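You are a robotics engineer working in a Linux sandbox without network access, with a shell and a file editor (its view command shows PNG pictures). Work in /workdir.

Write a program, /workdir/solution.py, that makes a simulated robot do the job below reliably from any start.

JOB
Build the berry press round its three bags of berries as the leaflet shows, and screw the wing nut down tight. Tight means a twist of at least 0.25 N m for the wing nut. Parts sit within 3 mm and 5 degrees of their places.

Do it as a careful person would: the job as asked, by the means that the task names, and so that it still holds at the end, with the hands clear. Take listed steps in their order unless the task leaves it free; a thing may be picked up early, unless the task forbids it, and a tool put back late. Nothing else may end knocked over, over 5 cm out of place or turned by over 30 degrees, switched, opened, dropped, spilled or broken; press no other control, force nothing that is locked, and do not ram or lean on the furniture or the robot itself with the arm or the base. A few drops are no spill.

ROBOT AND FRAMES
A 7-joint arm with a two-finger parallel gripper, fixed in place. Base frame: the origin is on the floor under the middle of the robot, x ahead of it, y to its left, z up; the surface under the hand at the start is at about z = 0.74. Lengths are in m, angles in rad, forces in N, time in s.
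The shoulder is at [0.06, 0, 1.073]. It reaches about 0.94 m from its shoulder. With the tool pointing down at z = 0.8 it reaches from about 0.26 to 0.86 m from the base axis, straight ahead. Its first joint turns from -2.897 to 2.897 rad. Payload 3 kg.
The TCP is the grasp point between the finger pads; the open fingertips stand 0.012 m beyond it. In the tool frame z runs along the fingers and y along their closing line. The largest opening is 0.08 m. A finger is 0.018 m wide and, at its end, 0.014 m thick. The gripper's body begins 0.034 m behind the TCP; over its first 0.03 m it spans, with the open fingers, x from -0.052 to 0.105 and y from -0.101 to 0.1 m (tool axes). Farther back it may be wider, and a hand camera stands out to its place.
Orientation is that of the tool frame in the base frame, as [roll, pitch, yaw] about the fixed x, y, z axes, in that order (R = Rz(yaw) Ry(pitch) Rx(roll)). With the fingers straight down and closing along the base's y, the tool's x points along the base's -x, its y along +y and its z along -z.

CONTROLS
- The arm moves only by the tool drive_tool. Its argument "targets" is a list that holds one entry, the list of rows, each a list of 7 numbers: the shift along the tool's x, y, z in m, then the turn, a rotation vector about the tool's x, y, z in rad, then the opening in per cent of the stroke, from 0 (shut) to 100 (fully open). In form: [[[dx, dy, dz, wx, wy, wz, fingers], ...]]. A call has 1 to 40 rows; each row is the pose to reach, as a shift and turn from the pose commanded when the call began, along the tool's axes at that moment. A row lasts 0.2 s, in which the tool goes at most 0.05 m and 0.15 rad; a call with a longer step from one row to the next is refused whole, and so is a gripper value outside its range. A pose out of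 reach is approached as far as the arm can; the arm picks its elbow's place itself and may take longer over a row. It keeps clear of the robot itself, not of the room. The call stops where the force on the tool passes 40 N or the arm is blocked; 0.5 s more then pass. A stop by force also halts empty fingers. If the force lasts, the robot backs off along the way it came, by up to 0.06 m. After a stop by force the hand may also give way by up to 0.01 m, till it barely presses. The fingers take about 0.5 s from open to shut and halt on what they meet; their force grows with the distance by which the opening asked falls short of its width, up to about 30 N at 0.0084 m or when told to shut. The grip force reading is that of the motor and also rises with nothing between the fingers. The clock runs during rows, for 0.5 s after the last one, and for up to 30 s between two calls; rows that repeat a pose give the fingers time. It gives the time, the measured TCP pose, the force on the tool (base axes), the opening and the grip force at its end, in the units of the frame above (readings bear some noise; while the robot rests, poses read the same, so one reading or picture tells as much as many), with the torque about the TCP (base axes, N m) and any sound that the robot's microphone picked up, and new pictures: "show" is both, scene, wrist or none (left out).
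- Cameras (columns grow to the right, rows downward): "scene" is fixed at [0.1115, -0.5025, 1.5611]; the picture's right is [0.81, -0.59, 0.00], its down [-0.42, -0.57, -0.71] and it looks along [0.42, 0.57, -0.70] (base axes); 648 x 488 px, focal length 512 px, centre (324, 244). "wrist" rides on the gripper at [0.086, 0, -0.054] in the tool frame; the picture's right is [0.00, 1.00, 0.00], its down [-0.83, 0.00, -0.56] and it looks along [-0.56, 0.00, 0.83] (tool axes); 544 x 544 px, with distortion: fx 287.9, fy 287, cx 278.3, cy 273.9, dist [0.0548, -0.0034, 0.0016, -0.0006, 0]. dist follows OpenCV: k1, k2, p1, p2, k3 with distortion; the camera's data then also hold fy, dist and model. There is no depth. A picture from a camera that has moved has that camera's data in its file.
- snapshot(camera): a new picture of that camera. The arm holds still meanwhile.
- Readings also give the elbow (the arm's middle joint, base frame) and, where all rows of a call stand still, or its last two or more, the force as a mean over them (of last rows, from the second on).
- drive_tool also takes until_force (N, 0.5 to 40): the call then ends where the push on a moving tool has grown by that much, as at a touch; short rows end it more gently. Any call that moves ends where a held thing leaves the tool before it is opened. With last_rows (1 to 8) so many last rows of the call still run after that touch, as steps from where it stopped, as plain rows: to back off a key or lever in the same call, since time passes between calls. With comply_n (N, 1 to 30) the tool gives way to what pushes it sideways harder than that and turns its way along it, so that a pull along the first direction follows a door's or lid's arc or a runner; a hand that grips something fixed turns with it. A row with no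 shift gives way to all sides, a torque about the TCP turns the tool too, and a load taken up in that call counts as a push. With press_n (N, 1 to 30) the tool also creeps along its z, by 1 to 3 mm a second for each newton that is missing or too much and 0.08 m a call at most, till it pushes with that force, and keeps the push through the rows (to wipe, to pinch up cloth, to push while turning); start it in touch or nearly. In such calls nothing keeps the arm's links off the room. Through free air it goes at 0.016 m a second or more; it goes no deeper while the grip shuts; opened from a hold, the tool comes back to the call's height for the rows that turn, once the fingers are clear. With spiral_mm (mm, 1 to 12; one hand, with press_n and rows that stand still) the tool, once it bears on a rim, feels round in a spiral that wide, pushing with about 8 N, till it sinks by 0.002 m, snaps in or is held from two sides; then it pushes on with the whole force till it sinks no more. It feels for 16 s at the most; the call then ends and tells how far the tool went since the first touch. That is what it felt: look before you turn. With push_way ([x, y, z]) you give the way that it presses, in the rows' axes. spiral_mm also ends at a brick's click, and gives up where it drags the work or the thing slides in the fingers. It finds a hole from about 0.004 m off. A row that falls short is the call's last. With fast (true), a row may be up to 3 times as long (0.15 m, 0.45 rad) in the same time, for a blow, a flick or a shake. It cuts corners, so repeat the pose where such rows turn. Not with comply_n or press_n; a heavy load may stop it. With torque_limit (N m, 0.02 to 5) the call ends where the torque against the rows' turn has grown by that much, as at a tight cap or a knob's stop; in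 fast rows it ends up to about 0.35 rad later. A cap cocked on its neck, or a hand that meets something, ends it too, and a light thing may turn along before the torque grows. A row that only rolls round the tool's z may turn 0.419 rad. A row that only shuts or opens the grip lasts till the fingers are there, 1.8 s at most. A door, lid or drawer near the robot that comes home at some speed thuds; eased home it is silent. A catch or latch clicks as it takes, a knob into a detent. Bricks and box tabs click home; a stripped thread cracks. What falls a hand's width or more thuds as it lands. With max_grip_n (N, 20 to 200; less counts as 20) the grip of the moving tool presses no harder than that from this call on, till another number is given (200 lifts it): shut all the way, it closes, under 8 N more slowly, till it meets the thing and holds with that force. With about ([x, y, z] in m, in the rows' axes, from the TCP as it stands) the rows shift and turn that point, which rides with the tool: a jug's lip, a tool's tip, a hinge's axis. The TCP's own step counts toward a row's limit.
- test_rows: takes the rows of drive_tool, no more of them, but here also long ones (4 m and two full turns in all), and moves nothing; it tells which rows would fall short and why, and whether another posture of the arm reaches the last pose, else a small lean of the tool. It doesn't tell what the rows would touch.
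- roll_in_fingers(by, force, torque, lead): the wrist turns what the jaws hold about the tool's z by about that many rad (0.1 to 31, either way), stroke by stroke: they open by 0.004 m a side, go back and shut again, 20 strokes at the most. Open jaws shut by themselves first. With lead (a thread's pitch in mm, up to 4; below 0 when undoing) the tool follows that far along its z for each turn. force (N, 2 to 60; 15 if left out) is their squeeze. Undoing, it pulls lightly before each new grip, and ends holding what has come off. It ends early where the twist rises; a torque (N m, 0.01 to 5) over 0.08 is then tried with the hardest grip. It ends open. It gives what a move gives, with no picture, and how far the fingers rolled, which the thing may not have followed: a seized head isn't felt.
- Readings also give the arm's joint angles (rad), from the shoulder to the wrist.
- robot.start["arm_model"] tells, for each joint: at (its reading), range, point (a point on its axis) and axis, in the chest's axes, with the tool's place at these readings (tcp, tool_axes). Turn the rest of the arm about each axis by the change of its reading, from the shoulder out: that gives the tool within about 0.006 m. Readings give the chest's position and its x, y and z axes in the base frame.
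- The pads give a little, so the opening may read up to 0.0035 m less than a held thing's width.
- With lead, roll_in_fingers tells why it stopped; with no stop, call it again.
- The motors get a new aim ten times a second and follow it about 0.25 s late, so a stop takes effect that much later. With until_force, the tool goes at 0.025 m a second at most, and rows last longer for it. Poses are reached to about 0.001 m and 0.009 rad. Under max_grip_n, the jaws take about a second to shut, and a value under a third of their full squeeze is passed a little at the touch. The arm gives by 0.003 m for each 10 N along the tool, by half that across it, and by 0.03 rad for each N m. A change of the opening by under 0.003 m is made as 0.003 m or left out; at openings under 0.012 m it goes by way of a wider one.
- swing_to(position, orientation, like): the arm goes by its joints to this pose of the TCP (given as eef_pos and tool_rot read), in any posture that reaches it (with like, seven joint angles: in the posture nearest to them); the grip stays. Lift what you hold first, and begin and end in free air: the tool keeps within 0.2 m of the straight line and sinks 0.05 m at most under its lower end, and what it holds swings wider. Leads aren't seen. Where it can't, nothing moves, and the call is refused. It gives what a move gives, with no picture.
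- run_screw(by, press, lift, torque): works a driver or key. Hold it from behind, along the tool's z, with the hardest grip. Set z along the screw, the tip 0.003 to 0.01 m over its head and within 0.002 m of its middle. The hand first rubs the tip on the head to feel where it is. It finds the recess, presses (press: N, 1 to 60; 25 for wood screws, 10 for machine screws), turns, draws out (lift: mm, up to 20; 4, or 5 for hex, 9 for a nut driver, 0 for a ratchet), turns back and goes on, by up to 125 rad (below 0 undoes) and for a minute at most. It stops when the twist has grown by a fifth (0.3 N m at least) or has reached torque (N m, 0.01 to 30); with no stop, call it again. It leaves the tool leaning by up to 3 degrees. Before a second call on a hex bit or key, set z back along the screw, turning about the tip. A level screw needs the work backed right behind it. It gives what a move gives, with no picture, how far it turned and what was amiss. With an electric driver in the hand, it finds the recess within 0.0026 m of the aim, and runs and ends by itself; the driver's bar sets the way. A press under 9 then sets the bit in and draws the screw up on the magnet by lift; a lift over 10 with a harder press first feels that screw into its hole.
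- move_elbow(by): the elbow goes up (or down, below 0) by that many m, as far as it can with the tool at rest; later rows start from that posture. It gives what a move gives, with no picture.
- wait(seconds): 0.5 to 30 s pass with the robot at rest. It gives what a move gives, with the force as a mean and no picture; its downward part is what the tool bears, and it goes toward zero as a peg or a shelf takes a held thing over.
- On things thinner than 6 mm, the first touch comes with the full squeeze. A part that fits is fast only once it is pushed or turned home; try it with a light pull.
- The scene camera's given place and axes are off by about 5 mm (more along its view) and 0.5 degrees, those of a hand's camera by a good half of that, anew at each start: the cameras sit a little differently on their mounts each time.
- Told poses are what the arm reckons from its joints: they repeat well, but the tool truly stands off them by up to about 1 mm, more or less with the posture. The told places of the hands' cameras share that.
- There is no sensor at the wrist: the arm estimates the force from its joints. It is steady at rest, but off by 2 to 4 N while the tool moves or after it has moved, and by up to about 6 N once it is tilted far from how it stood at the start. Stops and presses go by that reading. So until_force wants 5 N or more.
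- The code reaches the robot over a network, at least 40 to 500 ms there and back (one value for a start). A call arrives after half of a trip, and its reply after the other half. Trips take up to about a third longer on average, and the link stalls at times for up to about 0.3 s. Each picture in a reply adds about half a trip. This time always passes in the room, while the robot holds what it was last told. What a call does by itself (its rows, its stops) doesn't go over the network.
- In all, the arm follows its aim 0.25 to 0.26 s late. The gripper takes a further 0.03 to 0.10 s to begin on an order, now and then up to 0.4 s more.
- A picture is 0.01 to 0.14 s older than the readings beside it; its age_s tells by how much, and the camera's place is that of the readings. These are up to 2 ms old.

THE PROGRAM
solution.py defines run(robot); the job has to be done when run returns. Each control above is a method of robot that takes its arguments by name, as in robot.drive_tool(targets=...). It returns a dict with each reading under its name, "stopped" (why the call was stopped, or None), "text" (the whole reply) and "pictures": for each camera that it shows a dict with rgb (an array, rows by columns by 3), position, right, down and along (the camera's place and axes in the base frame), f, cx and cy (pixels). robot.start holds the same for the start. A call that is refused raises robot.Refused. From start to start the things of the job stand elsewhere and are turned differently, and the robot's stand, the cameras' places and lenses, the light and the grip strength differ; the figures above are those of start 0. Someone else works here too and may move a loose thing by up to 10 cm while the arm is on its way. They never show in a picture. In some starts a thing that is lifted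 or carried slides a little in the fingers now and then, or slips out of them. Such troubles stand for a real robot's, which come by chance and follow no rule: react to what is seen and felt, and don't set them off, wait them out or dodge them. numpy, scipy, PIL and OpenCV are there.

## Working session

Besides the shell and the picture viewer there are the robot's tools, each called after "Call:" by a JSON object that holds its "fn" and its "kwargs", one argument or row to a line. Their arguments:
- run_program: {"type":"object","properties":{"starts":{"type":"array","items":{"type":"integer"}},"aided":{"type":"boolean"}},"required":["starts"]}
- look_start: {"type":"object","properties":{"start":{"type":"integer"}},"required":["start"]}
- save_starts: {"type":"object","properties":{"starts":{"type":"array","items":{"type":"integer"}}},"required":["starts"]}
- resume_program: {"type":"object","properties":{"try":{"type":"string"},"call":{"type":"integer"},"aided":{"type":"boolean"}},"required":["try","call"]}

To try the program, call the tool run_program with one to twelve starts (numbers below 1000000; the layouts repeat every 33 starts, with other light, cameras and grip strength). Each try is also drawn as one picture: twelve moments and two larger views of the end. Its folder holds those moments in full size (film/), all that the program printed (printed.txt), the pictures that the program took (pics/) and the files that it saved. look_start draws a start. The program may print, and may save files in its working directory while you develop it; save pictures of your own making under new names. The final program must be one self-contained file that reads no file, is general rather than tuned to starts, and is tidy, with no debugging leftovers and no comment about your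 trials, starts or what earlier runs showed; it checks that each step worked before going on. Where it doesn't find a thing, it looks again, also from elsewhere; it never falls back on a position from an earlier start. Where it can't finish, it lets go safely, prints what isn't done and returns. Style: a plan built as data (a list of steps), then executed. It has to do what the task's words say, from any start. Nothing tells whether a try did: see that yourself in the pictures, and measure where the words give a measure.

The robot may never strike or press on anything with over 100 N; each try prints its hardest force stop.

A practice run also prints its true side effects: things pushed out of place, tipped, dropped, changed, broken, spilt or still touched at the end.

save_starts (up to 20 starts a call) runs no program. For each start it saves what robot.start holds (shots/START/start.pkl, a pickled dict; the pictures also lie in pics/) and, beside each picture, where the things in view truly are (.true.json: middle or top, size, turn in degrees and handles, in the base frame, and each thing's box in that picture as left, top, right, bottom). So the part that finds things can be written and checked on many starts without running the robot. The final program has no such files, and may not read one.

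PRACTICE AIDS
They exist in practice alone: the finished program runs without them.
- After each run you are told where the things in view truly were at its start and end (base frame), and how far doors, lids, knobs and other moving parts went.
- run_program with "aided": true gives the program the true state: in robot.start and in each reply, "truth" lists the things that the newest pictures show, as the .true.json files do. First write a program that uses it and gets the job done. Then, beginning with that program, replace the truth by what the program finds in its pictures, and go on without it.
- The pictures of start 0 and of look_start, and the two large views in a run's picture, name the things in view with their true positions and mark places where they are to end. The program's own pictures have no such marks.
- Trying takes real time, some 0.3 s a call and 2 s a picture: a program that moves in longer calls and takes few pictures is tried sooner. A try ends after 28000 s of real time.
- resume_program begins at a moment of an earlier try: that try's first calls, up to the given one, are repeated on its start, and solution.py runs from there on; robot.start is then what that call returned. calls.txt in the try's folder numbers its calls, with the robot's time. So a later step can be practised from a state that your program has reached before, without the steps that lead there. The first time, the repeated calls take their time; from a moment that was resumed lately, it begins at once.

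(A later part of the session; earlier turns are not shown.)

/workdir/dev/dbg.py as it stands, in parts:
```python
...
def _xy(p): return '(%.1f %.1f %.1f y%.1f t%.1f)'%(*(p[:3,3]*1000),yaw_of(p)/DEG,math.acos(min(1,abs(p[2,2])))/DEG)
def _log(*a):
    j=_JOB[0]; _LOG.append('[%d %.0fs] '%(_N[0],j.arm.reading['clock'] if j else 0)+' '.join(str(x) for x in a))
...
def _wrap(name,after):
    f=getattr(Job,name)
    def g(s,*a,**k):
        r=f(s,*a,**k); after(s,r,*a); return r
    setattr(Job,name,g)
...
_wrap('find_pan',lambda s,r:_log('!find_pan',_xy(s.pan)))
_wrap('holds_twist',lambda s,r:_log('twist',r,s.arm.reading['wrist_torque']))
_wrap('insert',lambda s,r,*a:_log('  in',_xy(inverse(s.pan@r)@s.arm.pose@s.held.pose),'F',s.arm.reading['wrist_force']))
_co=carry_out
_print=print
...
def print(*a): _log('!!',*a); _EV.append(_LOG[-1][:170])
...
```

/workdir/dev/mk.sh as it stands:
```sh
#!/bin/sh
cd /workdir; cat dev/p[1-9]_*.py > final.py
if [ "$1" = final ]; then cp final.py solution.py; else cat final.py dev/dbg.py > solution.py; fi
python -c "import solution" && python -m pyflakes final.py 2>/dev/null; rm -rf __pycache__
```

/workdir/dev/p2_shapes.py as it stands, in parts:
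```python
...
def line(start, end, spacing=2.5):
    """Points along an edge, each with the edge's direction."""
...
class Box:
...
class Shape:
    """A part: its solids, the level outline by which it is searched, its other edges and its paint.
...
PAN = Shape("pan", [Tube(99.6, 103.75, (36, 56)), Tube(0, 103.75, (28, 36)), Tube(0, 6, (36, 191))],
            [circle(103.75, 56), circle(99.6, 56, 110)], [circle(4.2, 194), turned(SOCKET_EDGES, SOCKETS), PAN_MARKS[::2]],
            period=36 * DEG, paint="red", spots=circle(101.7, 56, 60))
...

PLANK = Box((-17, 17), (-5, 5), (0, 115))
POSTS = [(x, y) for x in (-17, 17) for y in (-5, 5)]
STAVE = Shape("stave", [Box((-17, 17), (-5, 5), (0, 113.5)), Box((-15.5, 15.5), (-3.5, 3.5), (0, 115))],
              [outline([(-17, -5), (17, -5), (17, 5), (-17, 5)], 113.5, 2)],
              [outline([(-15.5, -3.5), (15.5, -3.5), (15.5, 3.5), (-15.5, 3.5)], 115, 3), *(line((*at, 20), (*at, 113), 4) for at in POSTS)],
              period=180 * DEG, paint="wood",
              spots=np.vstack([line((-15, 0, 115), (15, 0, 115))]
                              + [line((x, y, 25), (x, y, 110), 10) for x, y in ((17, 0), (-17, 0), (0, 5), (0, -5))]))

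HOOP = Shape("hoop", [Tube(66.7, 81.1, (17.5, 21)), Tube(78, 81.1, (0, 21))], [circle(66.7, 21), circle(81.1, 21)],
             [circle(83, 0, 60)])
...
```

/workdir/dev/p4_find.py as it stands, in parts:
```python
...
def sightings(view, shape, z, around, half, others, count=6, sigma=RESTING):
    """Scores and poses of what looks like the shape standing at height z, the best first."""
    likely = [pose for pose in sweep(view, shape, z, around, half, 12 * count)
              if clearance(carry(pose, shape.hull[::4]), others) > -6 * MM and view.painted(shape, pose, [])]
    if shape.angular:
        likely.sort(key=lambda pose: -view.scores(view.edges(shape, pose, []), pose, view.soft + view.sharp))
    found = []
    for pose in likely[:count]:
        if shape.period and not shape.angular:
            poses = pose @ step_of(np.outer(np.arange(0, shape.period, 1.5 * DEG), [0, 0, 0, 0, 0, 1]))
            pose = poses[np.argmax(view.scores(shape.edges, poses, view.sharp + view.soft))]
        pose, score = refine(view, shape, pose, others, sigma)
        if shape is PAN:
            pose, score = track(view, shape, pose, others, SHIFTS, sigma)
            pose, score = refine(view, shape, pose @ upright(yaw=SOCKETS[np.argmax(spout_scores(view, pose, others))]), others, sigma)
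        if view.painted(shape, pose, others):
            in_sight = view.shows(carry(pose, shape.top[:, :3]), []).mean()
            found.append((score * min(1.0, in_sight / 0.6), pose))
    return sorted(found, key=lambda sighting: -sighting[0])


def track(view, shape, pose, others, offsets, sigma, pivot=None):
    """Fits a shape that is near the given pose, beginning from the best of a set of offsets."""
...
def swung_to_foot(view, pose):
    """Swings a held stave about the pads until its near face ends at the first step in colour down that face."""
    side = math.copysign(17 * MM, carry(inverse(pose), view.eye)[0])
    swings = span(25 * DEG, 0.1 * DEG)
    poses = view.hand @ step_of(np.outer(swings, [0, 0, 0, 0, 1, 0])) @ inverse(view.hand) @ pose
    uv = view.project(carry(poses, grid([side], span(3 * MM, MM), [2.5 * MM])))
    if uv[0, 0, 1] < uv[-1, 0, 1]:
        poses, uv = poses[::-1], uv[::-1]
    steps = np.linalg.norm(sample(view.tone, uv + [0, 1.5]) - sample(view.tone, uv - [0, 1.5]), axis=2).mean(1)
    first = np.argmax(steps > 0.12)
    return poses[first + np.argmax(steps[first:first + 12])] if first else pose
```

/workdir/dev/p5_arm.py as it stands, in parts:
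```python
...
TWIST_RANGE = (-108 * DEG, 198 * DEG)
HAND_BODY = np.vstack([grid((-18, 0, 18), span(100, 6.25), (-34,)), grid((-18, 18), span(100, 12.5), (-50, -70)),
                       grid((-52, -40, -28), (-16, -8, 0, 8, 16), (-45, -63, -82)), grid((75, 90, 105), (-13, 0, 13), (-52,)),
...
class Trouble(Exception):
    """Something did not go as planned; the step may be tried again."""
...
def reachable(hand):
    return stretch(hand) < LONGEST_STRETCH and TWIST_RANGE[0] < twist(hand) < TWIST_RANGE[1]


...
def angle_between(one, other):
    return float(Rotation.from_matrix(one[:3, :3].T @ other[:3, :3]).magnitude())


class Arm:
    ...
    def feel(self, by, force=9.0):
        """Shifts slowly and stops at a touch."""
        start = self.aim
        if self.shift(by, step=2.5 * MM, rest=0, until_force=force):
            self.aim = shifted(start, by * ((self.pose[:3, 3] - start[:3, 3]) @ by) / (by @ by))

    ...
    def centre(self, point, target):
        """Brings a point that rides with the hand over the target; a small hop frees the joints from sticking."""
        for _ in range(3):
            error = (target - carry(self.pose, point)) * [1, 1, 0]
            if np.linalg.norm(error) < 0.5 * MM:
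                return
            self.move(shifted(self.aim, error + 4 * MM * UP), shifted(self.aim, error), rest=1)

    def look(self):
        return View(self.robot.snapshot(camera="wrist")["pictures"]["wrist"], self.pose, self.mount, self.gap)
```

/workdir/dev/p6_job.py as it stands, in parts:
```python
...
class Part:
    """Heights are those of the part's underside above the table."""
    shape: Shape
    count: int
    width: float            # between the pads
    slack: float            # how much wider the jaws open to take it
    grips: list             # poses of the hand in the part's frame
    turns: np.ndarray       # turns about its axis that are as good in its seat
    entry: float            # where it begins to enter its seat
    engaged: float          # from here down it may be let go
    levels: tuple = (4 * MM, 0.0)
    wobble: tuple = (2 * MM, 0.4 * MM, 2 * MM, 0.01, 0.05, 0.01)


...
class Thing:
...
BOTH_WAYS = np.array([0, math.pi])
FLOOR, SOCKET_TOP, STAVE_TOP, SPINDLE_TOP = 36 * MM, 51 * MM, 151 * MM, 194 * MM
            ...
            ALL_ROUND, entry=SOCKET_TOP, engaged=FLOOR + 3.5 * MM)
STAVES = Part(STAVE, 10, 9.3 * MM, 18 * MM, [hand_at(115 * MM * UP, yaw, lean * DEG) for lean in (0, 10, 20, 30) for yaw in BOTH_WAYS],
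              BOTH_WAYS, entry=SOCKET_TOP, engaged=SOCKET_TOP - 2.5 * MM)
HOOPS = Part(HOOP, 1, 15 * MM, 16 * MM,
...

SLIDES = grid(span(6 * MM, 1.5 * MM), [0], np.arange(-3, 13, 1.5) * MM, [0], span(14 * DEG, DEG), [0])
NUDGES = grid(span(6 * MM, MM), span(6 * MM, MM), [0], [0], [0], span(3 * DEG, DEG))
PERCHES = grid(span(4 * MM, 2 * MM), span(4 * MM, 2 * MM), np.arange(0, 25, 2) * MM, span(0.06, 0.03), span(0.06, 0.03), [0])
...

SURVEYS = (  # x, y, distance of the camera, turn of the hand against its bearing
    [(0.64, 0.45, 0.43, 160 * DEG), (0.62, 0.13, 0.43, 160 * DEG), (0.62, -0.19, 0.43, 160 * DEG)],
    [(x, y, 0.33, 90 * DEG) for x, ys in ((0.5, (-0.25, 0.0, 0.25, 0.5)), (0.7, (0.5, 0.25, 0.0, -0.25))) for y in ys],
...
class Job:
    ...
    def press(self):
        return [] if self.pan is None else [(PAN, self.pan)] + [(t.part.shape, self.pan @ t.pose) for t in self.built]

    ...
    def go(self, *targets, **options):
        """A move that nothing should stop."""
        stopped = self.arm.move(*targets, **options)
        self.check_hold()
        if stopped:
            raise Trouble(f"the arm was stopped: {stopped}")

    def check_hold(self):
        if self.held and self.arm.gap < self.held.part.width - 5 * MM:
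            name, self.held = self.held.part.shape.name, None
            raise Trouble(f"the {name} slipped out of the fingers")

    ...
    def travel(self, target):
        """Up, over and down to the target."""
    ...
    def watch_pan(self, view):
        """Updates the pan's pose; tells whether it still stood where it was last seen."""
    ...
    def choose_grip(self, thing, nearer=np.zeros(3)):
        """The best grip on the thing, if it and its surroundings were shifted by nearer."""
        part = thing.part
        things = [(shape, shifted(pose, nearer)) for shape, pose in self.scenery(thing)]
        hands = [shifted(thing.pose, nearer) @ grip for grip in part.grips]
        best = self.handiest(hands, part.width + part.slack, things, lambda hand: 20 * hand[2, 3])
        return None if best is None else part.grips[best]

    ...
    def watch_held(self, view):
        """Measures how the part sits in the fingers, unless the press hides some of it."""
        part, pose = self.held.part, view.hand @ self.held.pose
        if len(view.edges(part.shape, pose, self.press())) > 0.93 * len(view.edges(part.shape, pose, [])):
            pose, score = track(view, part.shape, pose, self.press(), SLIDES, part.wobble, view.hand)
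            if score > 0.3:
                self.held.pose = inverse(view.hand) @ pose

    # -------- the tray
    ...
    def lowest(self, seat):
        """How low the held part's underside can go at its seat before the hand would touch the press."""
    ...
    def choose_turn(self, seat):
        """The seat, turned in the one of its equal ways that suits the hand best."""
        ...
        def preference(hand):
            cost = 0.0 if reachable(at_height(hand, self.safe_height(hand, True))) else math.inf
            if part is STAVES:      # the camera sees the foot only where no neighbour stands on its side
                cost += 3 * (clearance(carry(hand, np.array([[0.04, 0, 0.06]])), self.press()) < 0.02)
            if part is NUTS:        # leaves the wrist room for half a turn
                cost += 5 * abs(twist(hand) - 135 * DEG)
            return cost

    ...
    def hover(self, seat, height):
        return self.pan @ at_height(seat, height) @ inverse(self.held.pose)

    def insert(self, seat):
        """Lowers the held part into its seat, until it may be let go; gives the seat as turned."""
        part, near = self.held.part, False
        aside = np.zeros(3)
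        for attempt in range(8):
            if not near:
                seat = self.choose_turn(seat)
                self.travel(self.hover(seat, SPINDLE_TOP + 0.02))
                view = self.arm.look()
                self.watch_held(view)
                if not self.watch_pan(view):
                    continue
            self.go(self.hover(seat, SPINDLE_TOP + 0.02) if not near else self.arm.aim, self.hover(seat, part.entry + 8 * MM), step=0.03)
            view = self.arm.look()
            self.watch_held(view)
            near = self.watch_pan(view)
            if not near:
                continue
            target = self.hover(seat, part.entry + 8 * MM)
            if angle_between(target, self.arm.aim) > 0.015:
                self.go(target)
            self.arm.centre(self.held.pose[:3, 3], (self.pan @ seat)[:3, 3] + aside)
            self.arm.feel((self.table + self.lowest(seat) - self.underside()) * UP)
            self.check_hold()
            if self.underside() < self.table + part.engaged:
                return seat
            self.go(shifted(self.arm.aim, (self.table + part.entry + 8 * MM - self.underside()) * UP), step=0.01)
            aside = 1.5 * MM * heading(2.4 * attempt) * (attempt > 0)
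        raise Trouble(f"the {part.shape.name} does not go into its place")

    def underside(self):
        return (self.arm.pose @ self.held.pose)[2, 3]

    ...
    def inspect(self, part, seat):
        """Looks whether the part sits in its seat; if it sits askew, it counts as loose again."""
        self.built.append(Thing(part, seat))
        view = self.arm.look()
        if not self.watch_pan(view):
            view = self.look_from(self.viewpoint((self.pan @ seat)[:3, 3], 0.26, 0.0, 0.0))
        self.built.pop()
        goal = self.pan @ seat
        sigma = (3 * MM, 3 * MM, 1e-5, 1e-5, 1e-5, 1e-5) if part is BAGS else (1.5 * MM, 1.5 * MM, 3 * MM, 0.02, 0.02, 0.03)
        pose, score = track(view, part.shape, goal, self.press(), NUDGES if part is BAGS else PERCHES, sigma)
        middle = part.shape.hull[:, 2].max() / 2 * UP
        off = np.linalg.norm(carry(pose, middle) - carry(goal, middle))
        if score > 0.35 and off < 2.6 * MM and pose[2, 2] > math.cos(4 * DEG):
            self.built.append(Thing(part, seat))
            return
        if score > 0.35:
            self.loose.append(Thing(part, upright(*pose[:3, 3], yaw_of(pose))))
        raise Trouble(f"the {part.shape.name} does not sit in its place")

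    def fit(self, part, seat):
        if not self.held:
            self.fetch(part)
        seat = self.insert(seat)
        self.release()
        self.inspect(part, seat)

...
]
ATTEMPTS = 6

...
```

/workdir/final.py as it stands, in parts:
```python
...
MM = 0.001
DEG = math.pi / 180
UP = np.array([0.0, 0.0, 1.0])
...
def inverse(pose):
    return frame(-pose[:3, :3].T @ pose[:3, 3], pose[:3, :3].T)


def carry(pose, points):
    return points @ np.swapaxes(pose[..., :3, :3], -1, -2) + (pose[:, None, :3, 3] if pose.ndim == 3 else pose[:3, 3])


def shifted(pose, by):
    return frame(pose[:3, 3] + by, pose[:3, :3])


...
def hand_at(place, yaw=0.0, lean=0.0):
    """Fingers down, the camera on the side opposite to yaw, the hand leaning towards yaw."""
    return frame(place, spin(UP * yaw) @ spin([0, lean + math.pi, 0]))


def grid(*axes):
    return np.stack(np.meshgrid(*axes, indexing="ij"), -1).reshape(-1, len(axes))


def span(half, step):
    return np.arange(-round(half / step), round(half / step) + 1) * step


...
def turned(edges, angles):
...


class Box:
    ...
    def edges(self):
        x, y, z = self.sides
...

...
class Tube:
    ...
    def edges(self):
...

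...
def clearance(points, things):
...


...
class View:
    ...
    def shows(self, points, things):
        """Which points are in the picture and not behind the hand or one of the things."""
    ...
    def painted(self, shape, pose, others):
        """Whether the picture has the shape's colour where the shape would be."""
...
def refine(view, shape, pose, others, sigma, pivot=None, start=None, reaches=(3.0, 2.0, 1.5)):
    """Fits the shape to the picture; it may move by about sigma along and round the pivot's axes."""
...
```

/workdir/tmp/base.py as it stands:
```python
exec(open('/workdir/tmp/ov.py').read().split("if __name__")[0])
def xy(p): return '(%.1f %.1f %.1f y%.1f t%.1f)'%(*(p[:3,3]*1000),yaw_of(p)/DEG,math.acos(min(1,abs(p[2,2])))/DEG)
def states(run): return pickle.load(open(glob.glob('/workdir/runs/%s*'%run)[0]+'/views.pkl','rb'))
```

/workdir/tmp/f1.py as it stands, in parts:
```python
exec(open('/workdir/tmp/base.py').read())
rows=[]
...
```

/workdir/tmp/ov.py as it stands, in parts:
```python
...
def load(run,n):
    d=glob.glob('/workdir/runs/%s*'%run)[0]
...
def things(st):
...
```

View /workdir/tmp/m.png

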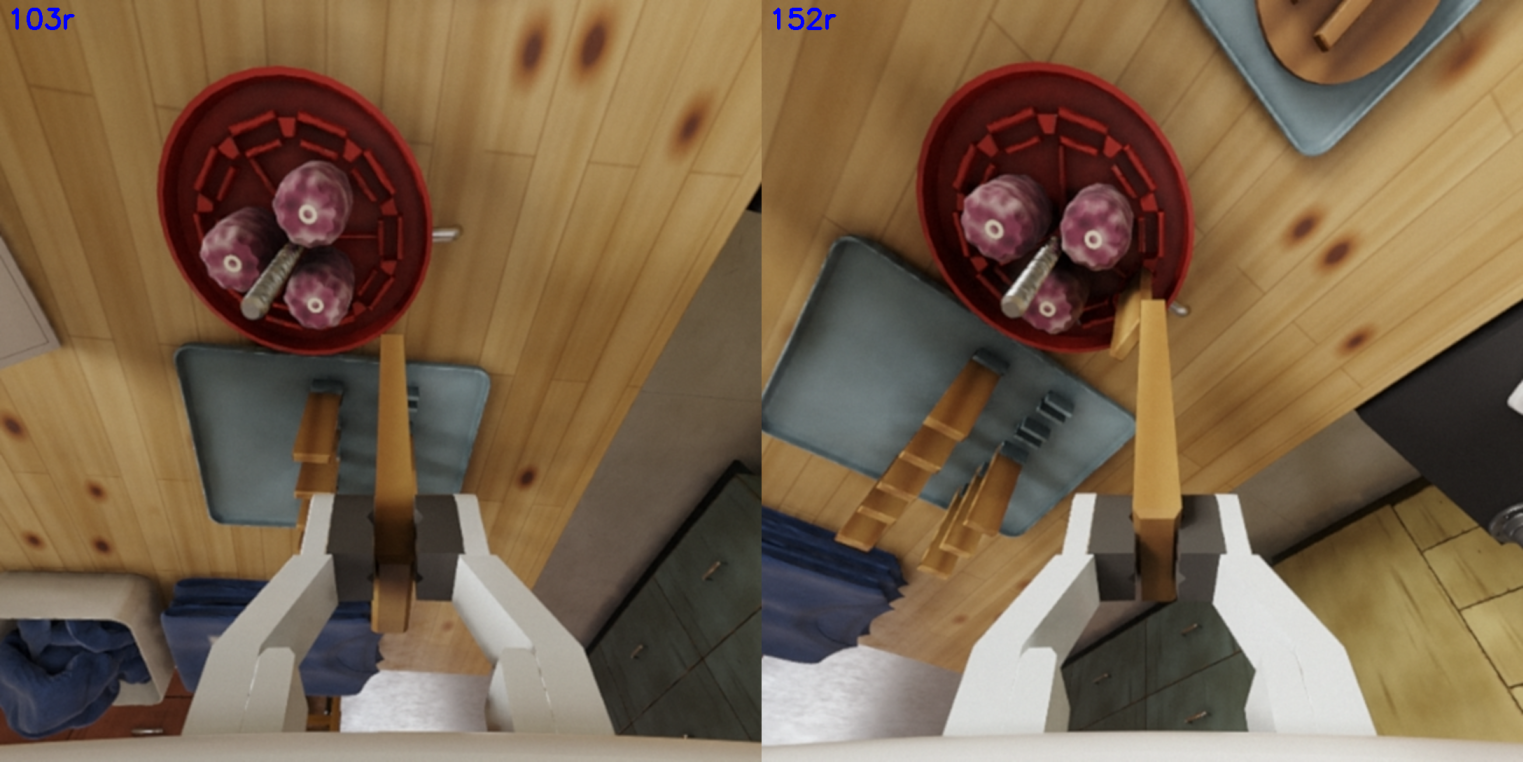

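```bash
cd /workdir; python - <<'E'
import re
s=open('dev/p2_shapes.py').read()
s=s.replace('PLANK = Box((-17, 17), (-5, 5), (0, 115))\n','')
s=s.replace('''HOOP = Shape("hoop"''','''FOOTED_STAVE = Shape("stave", STAVE.solids, [STAVE.edges], [line((x, -4, 2.5), (x, 4, 2.5), 0.5) for x in (-17, 17)])

HOOP = Shape("hoop"''')
open('dev/p2_shapes.py','w').write(s)
s=open('dev/p6_job.py').read()
s=s.replace("np.arange(-3, 13, 1.5) * MM, [0], span(14","np.arange(-9, 13, 1.5) * MM, [0], span(14")
open('dev/p6_job.py','w').write(s)
E
dev/mk.sh; cat > tmp/f2.py <<'E'
exec(open('/workdir/tmp/base.py').read())
for r in sys.argv[1:]:
    S=states(r); seen=set(); out=[]
    for st in S:
        if st['held'] and st['held'][0][0]=='stave' and st['hand'][2,3]>0.74+0.3 and len(st['built']) not in seen and st['pan'] is not None:
            seen.add(len(st['built']))
            v,_=load(r,st['n']); p=v.hand@st['held'][0][1]; oth=things(st)[:1+len(st['built'])]
            q,s=track(v,STAVE,p,oth,SLIDES,STAVES.wobble,v.hand)
            f=swung_to_foot(v,q)
            g,s2=refine(v,FOOTED_STAVE,f,oth,STAVES.wobble,v.hand,reaches=(2.0,1.5))
            D=lambda q:(lambda d:np.round([(inverse(v.hand)@q)[0,3]*1000-(inverse(v.hand)@p)[0,3]*1000,d[2,3]*1000,Rotation.from_matrix(d[:3,:3]).as_rotvec()[1]/DEG],1).tolist())(inverse(v.hand)@q@inverse(p)@v.hand)
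            out.append('%d:%.2f%s%s'%(st['n'],s2,D(f),D(g)))
    print(r,' '.join(out).replace(', ',','))
E
python tmp/f2.py 021_start1 021_start2 021_start6
cat > tmp/i1.py <<'E'
exec(open('/workdir/tmp/base.py').read())
for r in sys.argv[1:]:
    S=states(r); out=[]
    for a,st in zip(S,S[1:]):
        if a['held'] and not st['held'] and st['built'] and len(st['built'])>len(a['built']) and st['built'][-1][0]=='stave':
            v,_=load(r,st['n']); oth=things(st)[:len(st['built'])]
            pan,_=track(v,PAN,st['pan'],things(st)[1:],NUDGES,(1.5*MM,1.5*MM,1e-5,1e-5,1e-5,0.015))
            goal=pan@st['built'][-1][1]
            q,s=track(v,STAVE,goal,oth,PERCHES,(1.5*MM,1.5*MM,3*MM,.02,.02,.03))
            g,s2=refine(v,STAVE,goal,oth,(0.7*MM,0.7*MM,0.1*MM,.012,.012,.02))
            m=np.array([0,0,.0575]); D=lambda q:np.round((carry(inverse(goal)@q,m)-m)*1000,1).tolist()
            out.append('%d:%.2f%s %.2f%s |'%(st['n'],s,D(q),s2,D(g)[:2]))
    print(r,' '.join(out).replace(', ',','))
E
python tmp/i1.py 021_start1 021_start2 021_start4 021_start5 021_start6 021_start8
```

```text
021_start1 88:0.73[-0.6,0.1,0.5][-1.0,0.1,0.2] 105:0.72[-0.6,0.2,0.1][-0.0,0.0,0.2] 120:0.86[1.6,-0.3,0.8][1.1,-0.2,0.4] 134:0.76[-0.7,0.1,0.1][-0.0,0.1,0.4] 149:0.72[-0.1,-0.4,0.2][0.4,-0.4,0.4] 163:0.69[-0.4,-0.6,-0.0][-0.3,-0.5,0.1] 181:0.64[-0.5,-0.4,-0.2][-0.0,-0.4,-0.0] 198:0.77[2.5,-0.8,1.2][3.4,-1.3,1.6] 423:0.54[-0.5,-0.3,0.3][-0.9,-0.2,0.3] 488:0.76[-1.2,-0.6,-0.1][-0.9,-0.9,-0.2]
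021_start2 118:0.79[0.0,-1.3,-0.3][0.3,-1.5,-0.2] 144:0.76[0.3,-0.4,0.4][0.4,-0.4,0.4] 159:0.70[0.6,-0.4,0.6][0.6,-0.5,0.5] 182:0.74[0.1,-0.7,0.4][-0.0,-0.4,0.3] 196:0.73[-0.4,-0.7,0.3][-0.4,-0.8,0.1] 213:0.74[-0.7,-0.2,0.1][-0.5,-0.5,-0.0] 227:0.66[-0.0,0.2,0.7][-0.3,0.5,0.7] 244:0.77[0.9,3.7,0.7][0.3,4.4,0.6] 262:0.76[-0.4,-0.2,0.7][-0.6,0.1,0.5]
021_start6 103:0.66[-17.2,-5.2,-6.8][-17.3,-5.0,-6.7] 152:0.79[-1.1,-1.5,-0.5][-0.9,-1.7,-0.5] 193:0.72[-0.1,-0.6,-0.2][-0.3,-0.7,-0.3] 238:0.63[1.8,-0.1,0.0][2.1,-0.6,-0.0] 263:0.68[-0.1,0.9,0.6][0.1,1.2,1.0] 290:0.83[0.5,-1.1,-0.1][0.6,-1.3,-0.1] 304:0.67[-0.4,0.0,0.1][-0.2,-0.2,0.5] 318:0.82[2.5,1.5,1.2][2.6,1.2,1.1]
021_start1 94:0.74[-0.5,0.0,0.9] 0.75[-0.1,0.0] | 112:0.81[-0.4,0.6,1.3] 0.82[0.1,0.5] | 126:0.86[-0.9,0.0,1.9] 0.87[-0.2,0.0] | 140:0.84[-1.0,0.0,2.3] 0.85[-0.0,-0.0] | 155:0.88[-0.9,-0.1,1.7] 0.88[-0.1,-0.1] | 170:0.85[-1.0,0.3,1.8] 0.86[-0.0,0.2] | 188:0.86[1.3,-0.1,2.8] 0.86[0.2,-0.0] | 414:0.86[0.8,-0.4,2.4] 0.87[-0.2,-0.3] | 480:0.78[0.5,-0.1,0.4] 0.78[0.1,-0.1] | 495:0.86[0.4,0.2,1.1] 0.86[-0.0,0.2] |
021_start2 134:0.89[-1.2,-0.2,2.8] 0.89[0.1,-0.1] | 151:0.84[-1.2,-0.2,2.9] 0.84[-0.1,-0.2] | 174:0.79[1.4,-0.3,2.9] 0.79[0.2,-0.2] | 188:0.76[1.0,-0.1,2.1] 0.76[0.2,-0.0] | 202:0.74[0.4,0.6,1.0] 0.74[-0.1,0.5] | 219:0.78[-0.6,0.0,1.7] 0.78[0.1,-0.1] | 236:0.83[-1.3,-0.1,2.6] 0.84[-0.2,-0.0] | 251:0.86[-1.1,-0.2,3.2] 0.87[0.2,-0.1] | 268:0.90[-1.3,-0.3,3.3] 0.91[0.1,-0.2] |
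021_start4 75:0.89[-1.2,0.4,2.9] 0.88[0.0,0.3] | 90:0.83[-1.0,0.2,2.0] 0.83[-0.1,0.2] | 105:0.75[0.8,-0.4,2.0] 0.75[-0.0,-0.3] | 120:0.79[1.2,-0.2,2.7] 0.79[0.1,0.0] |
021_start5 122:0.81[-0.6,-0.2,0.6] 0.81[-0.2,-0.1] | 136:0.85[-0.5,0.3,1.1] 0.85[-0.0,0.4] | 150:0.89[-0.4,-0.1,1.1] 0.89[0.0,-0.1] | 164:0.92[-0.4,0.0,0.4] 0.92[-0.3,0.0] | 179:0.83[-0.6,-0.1,1.1] 0.83[-0.1,-0.1] | 194:0.91[-0.8,-0.1,0.7] 0.91[-0.4,-0.1] | 211:0.88[0.9,-0.4,0.4] 0.88[0.5,-0.4] | 225:0.83[0.8,0.0,1.7] 0.83[0.0,0.0] | 266:0.82[-0.1,-0.0,0.4] 0.82[0.2,-0.0] | 350:0.89[0.6,0.3,1.2] 0.89[0.2,0.3] |
021_start6 110:0.83[-6.1,0.6,13.0] 0.75[-0.7,0.4] | 143:0.92[1.2,0.1,2.5] 0.92[0.1,0.0] | 160:0.89[1.6,-0.1,1.9] 0.89[0.5,-0.2] | 199:0.84[-1.3,0.4,1.7] 0.84[-0.4,0.3] | 247:0.79[-1.1,-0.3,1.9] 0.79[-0.3,-0.2] | 271:0.89[0.7,0.1,2.7] 0.88[-0.3,0.1] | 296:0.89[-1.0,-0.3,3.1] 0.89[0.1,-0.2] | 310:0.89[1.2,0.0,2.8] 0.89[0.2,-0.0] | 326:0.90[0.6,-0.1,3.5] 0.89[-0.3,-0.2] |
021_start8 81:0.90[0.8,-0.0,1.3] 0.90[0.2,-0.0] | 95:0.88[-0.8,0.1,1.3] 0.88[-0.2,0.0] | 154:0.75[0.7,0.1,1.8] 0.76[0.0,0.1] | 179:0.84[1.0,-0.1,1.1] 0.84[0.4,-0.1] | 195:0.83[0.5,0.1,1.4] 0.83[-0.1,0.1] | 237:0.84[-0.9,-0.2,1.0] 0.84[-0.5,-0.1] | 251:0.79[-0.2,0.1,1.3] 0.79[0.2,0.1] | 265:0.89[-0.4,-0.2,1.5] 0.89[0.2,-0.1] | 280:0.89[-0.6,-0.1,1.0] 0.89[-0.1,-0.0] | 295:0.72[-0.4,0.2,1.0] 0.72[-0.0,0.1] |
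```

```bash
cd /workdir; cat > tmp/f3.py <<'E'
exec(open('/workdir/tmp/base.py').read())
for r in sys.argv[1:]:
    S=states(r); out=[]; p0=None
    for a,st in zip(S,S[1:]):
        if st['held'] and st['held'][0][0]=='stave' and st['pan'] is not None:
            if not a['held']: p0=st['held'][0][1]; out.append('|'); k=0
            k+=1
            if k>3: continue
            v,_=load(r,st['n']); p=v.hand@p0; oth=things(st)[:1+len(st['built'])]
            if len(v.edges(FOOTED_STAVE,p,oth))<0.93*len(v.edges(FOOTED_STAVE,p,[])): out.append('x'); continue
            q,s=track(v,STAVE,p,oth,SLIDES,STAVES.wobble,v.hand)
            f=swung_to_foot(v,q)
            g,s2=refine(v,FOOTED_STAVE,f,oth,STAVES.wobble,v.hand,reaches=(2.0,1.5))
            h=inverse(v.hand)@g
            out.append('%.1f/%.1f'%(h[0,3]*1000,h[2,3]*1000-115))
    print(r,' '.join(out).replace(', ',','))
E
python tmp/f3.py 021_start1 021_start2 021_start5 021_start6 021_start8
```

```text
021_start1 | -1.0/0.5 -0.6/-0.0 | -0.0/0.3 0.1/0.1 | 1.1/-0.5 1.4/-1.3 | -0.0/0.3 0.4/-0.8 | 0.4/-0.7 0.5/-0.8 | -0.3/-0.4 -8.9/-1.7 | -0.0/-0.1 0.4/-1.3 | 3.4/-1.3 3.8/-2.5 1.0/-1.3 | -0.9/-0.1 -0.4/-1.2 -0.7/-0.8 | -20.9/-2.3 x
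021_start2 | 0.3/-1.8 0.5/-2.4 1.8/-2.5 | 0.4/-0.3 1.0/-1.9 | 0.6/0.1 1.1/-1.2 0.1/-1.1 | -0.0/-0.1 0.5/-1.3 | -0.4/-0.6 x | -0.5/-0.2 x | -0.3/0.6 0.5/-1.1 | 0.3/4.9 1.1/3.3 | -0.6/-0.5 -0.2/-2.0
021_start5 | -0.1/0.6 -0.1/0.5 | -0.4/0.1 -0.4/-0.2 | -0.3/-0.9 -0.1/-1.3 | -0.0/0.5 0.1/0.4 | -0.0/-0.5 -6.5/-1.1 | -0.6/-0.8 -0.4/-1.1 | 0.2/-0.1 0.3/-0.2 | -0.3/-0.6 -0.2/-0.7 | -0.5/-0.5 -0.1/-0.8 | -18.7/-2.8 x
021_start6 | -17.3/-4.9 -40.7/-3.1 | -4.3/1.4 -28.7/-2.5 -21.0/-2.0 | -0.9/-1.9 -0.6/-2.2 | -0.3/-0.9 0.3/-2.0 | 2.1/-0.6 2.7/-1.6 | 0.1/1.5 x | 0.6/-1.1 x | -0.2/0.0 0.3/-1.0 | -17.4/0.1 -17.2/-0.4
021_start8 | 0.4/-0.9 0.3/-0.6 | -0.3/-0.2 -0.1/-0.6 | -0.6/0.1 -0.4/-0.4 -6.0/-0.5 | -1.3/-0.2 -1.2/-0.6 | -0.2/-1.0 x | -0.7/0.1 -0.4/-0.4 | 0.2/0.2 0.4/-0.1 | 0.1/-0.0 0.3/-0.4 | -0.8/-0.4 -0.7/-0.5 | -0.3/-0.4 x
```

```bash
cd /workdir; python - <<'E'
def sub(f,*pairs):
    s=open(f).read()
    for a,b in pairs:
        assert s.count(a)==1,(f,a,s.count(a)); s=s.replace(a,b)
    open(f,'w').write(s)
sub('dev/p4_find.py',("swings = span(25 * DEG, 0.1 * DEG)","swings = span(4 * DEG, 0.1 * DEG)"),
 ("-6 * MM and view.painted(shape, pose, [])]","-6 * MM and view.painted(shape, pose, others)]"),
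 ("in_sight = view.shows(carry(pose, shape.top[:, :3]), []).mean()","in_sight = view.shows(carry(pose, shape.top[:, :3]), others).mean()"))
sub('dev/p5_arm.py',("grid((-18, 0, 18), span(100, 6.25), (-34,)), grid((-18, 18), span(100, 12.5), (-50, -70))","grid(span(18, 9), span(100, 6.25), (-34,)), grid((-18, 18), span(100, 10), (-45, -57, -70))"))
sub('dev/p6_job.py',
("""[hand_at(115 * MM * UP, yaw, lean * DEG) for lean in (0, 10, 20, 30) for yaw in BOTH_WAYS],""",
 """
              [hand_at(z * MM * UP, yaw, lean * DEG) for z, lean in ((115, 0), (115, 10), (115, 20), (115, 30), (120, 0)) for yaw in BOTH_WAYS],"""),
("""            name, self.held = self.held.part.shape.name, None
            raise Trouble(f"the {name} slipped out of the fingers")""",
"""            part, self.held = self.held.part, None
            self.loose.append(Thing(part, self.taken_from))
            raise Trouble(f"the {part.shape.name} slipped out of the fingers")"""),
("""        \"\"\"Measures how the part sits in the fingers, unless the press hides some of it.\"\"\"
        part, pose = self.held.part, view.hand @ self.held.pose
        if len(view.edges(part.shape, pose, self.press())) > 0.93 * len(view.edges(part.shape, pose, [])):
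            pose, score = track(view, part.shape, pose, self.press(), SLIDES, part.wobble, view.hand)
            if score > 0.3:
                self.held.pose = inverse(view.hand) @ pose
""",
"""        \"\"\"Measures how the part sits in the fingers.\"\"\"
        part = self.held.part
        pose, score = track(view, part.shape, view.hand @ self.held.pose, self.press(), SLIDES, part.wobble, view.hand)
        if part is STAVES:
            pose, _ = refine(view, FOOTED_STAVE, swung_to_foot(view, pose), [], part.wobble, view.hand, reaches=(2.0, 1.5))
        if score > 0.3:
            self.held.pose = inverse(view.hand) @ pose
"""),
("""            if part is STAVES:      # the camera sees the foot only where no neighbour stands on its side
                cost += 3 * (clearance(carry(hand, np.array([[0.04, 0, 0.06]])), self.press()) < 0.02)
""",""))
s=open('dev/p6_job.py').read()
a=s.index('    def insert(self, seat):'); b=s.index('    def underside(self):')
s=s[:a]+'''    def insert(self, seat):
        """Lowers the held part into its seat, until it may be let go; gives the seat as turned."""
        part = self.held.part
        for aside in SEARCH:
            seat = self.choose_turn(seat)
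            self.travel(self.hover(seat, SPINDLE_TOP + 0.02))
            view = self.arm.look()
            self.watch_held(view)
            if not self.watch_pan(view):
                continue
            self.go(self.hover(seat, SPINDLE_TOP + 0.02), self.hover(seat, part.entry + 8 * MM), step=0.03)
            if part.entry < SPINDLE_TOP and not self.watch_pan(self.arm.look()):
                continue
            self.arm.centre(self.held.pose[:3, 3], carry(self.pan @ seat, aside * part.play))
            self.arm.feel((self.table + self.lowest(seat) - self.underside()) * UP)
            self.check_hold()
            if self.underside() < self.table + part.engaged:
                return seat
            self.go(shifted(self.arm.aim, (self.table + part.entry + 8 * MM - self.underside()) * UP), step=0.01)
        raise Trouble(f"the {part.shape.name} does not go into its place")

'''+s[b:]
s=s.replace('''    levels: tuple = (4 * MM, 0.0)
''','''    play: tuple = (1.2 * MM, 1.2 * MM, 0.0)
    levels: tuple = (4 * MM, 0.0)
''').replace("engaged=SOCKET_TOP - 2.5 * MM)","engaged=SOCKET_TOP - 2.5 * MM, play=(2.5 * MM, 0.7 * MM, 0.0))")
s=s.replace('''
SURVEYS = (''','''SEARCH = np.array([(0, 0, 0), (0, 0, 0), (1, 0, 0), (-1, 0, 0), (0, 1, 0), (0, -1, 0), (2, 0, 0), (-2, 0, 0)])

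SURVEYS = (''')
a=s.index('        off = np.linalg.norm(carry(pose, middle)'); b=s.index('        if score > 0.35:\n            self.loose.append')
s=s[:a]+'''        off = np.linalg.norm(carry(pose, middle) - carry(goal, middle))
        if score > 0.35 and pose[2, 2] > math.cos(4 * DEG):
            if off < 2.6 * MM or part is STAVES and off < 9 * MM and self.tap_home(goal):
                self.built.append(Thing(part, seat))
                return
'''+s[b:]
s=s.replace('''    def fit(self, part, seat):''','''    def tap_home(self, stave):
        """Presses on the stave's top with the shut fingertips; tells whether it then stands at its full depth."""
        hand = min((stave @ hand_at(127 * MM * UP, yaw) for yaw in BOTH_WAYS),
                   key=lambda hand: angle_between(hand, self.arm.aim) + 9 * (not reachable(hand)))
        self.arm.opening = 0.0
        self.travel(shifted(hand, 0.02 * UP))
        self.arm.feel(-0.022 * UP, 14)
        height = self.arm.pose[2, 3] - hand[2, 3]
        self.go(shifted(hand, 0.05 * UP), step=0.02)
        return height < 1.5 * MM

    def fit(self, part, seat):''')
open('dev/p6_job.py','w').write(s)
s=open('dev/dbg.py').read()
s=s.replace("_wrap('holds_twist'","_wrap('tap_home',lambda s,r,t:_log('tap',r,_xy(t)))\n_wrap('holds_twist'")
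s=s.replace("_co=carry_out","_wrap('watch_held',lambda s,r,v:_log('  held',_xy(s.held.pose)))\n_co=carry_out")
open('dev/dbg.py','w').write(s)
E
dev/mk.sh; grep -n "STAVES = " -A3 dev/p6_job.py
```

```text
31:STAVES = Part(STAVE, 10, 9.3 * MM, 18 * MM, 
32-              [hand_at(z * MM * UP, yaw, lean * DEG) for z, lean in ((115, 0), (115, 10), (115, 20), (115, 30), (120, 0)) for yaw in BOTH_WAYS],
33-              BOTH_WAYS, entry=SOCKET_TOP, engaged=SOCKET_TOP - 2.5 * MM, play=(2.5 * MM, 0.7 * MM, 0.0))
34-HOOPS = Part(HOOP, 1, 15 * MM, 16 * MM,
```

```bash
cd /workdir; sed -i 's/lambda hand: 20 \* hand\[2, 3\]/lambda hand: 300 * hand[2, 3]/; s/^STAVES = Part(STAVE, 10, 9.3 \* MM, 18 \* MM, $/STAVES = Part(STAVE, 10, 9.3 * MM, 18 * MM,/' dev/p6_job.py; sed -i 's/^ATTEMPTS = 6/ATTEMPTS = 4/' dev/p6_job.py; dev/mk.sh
```

```text
(no output)
```

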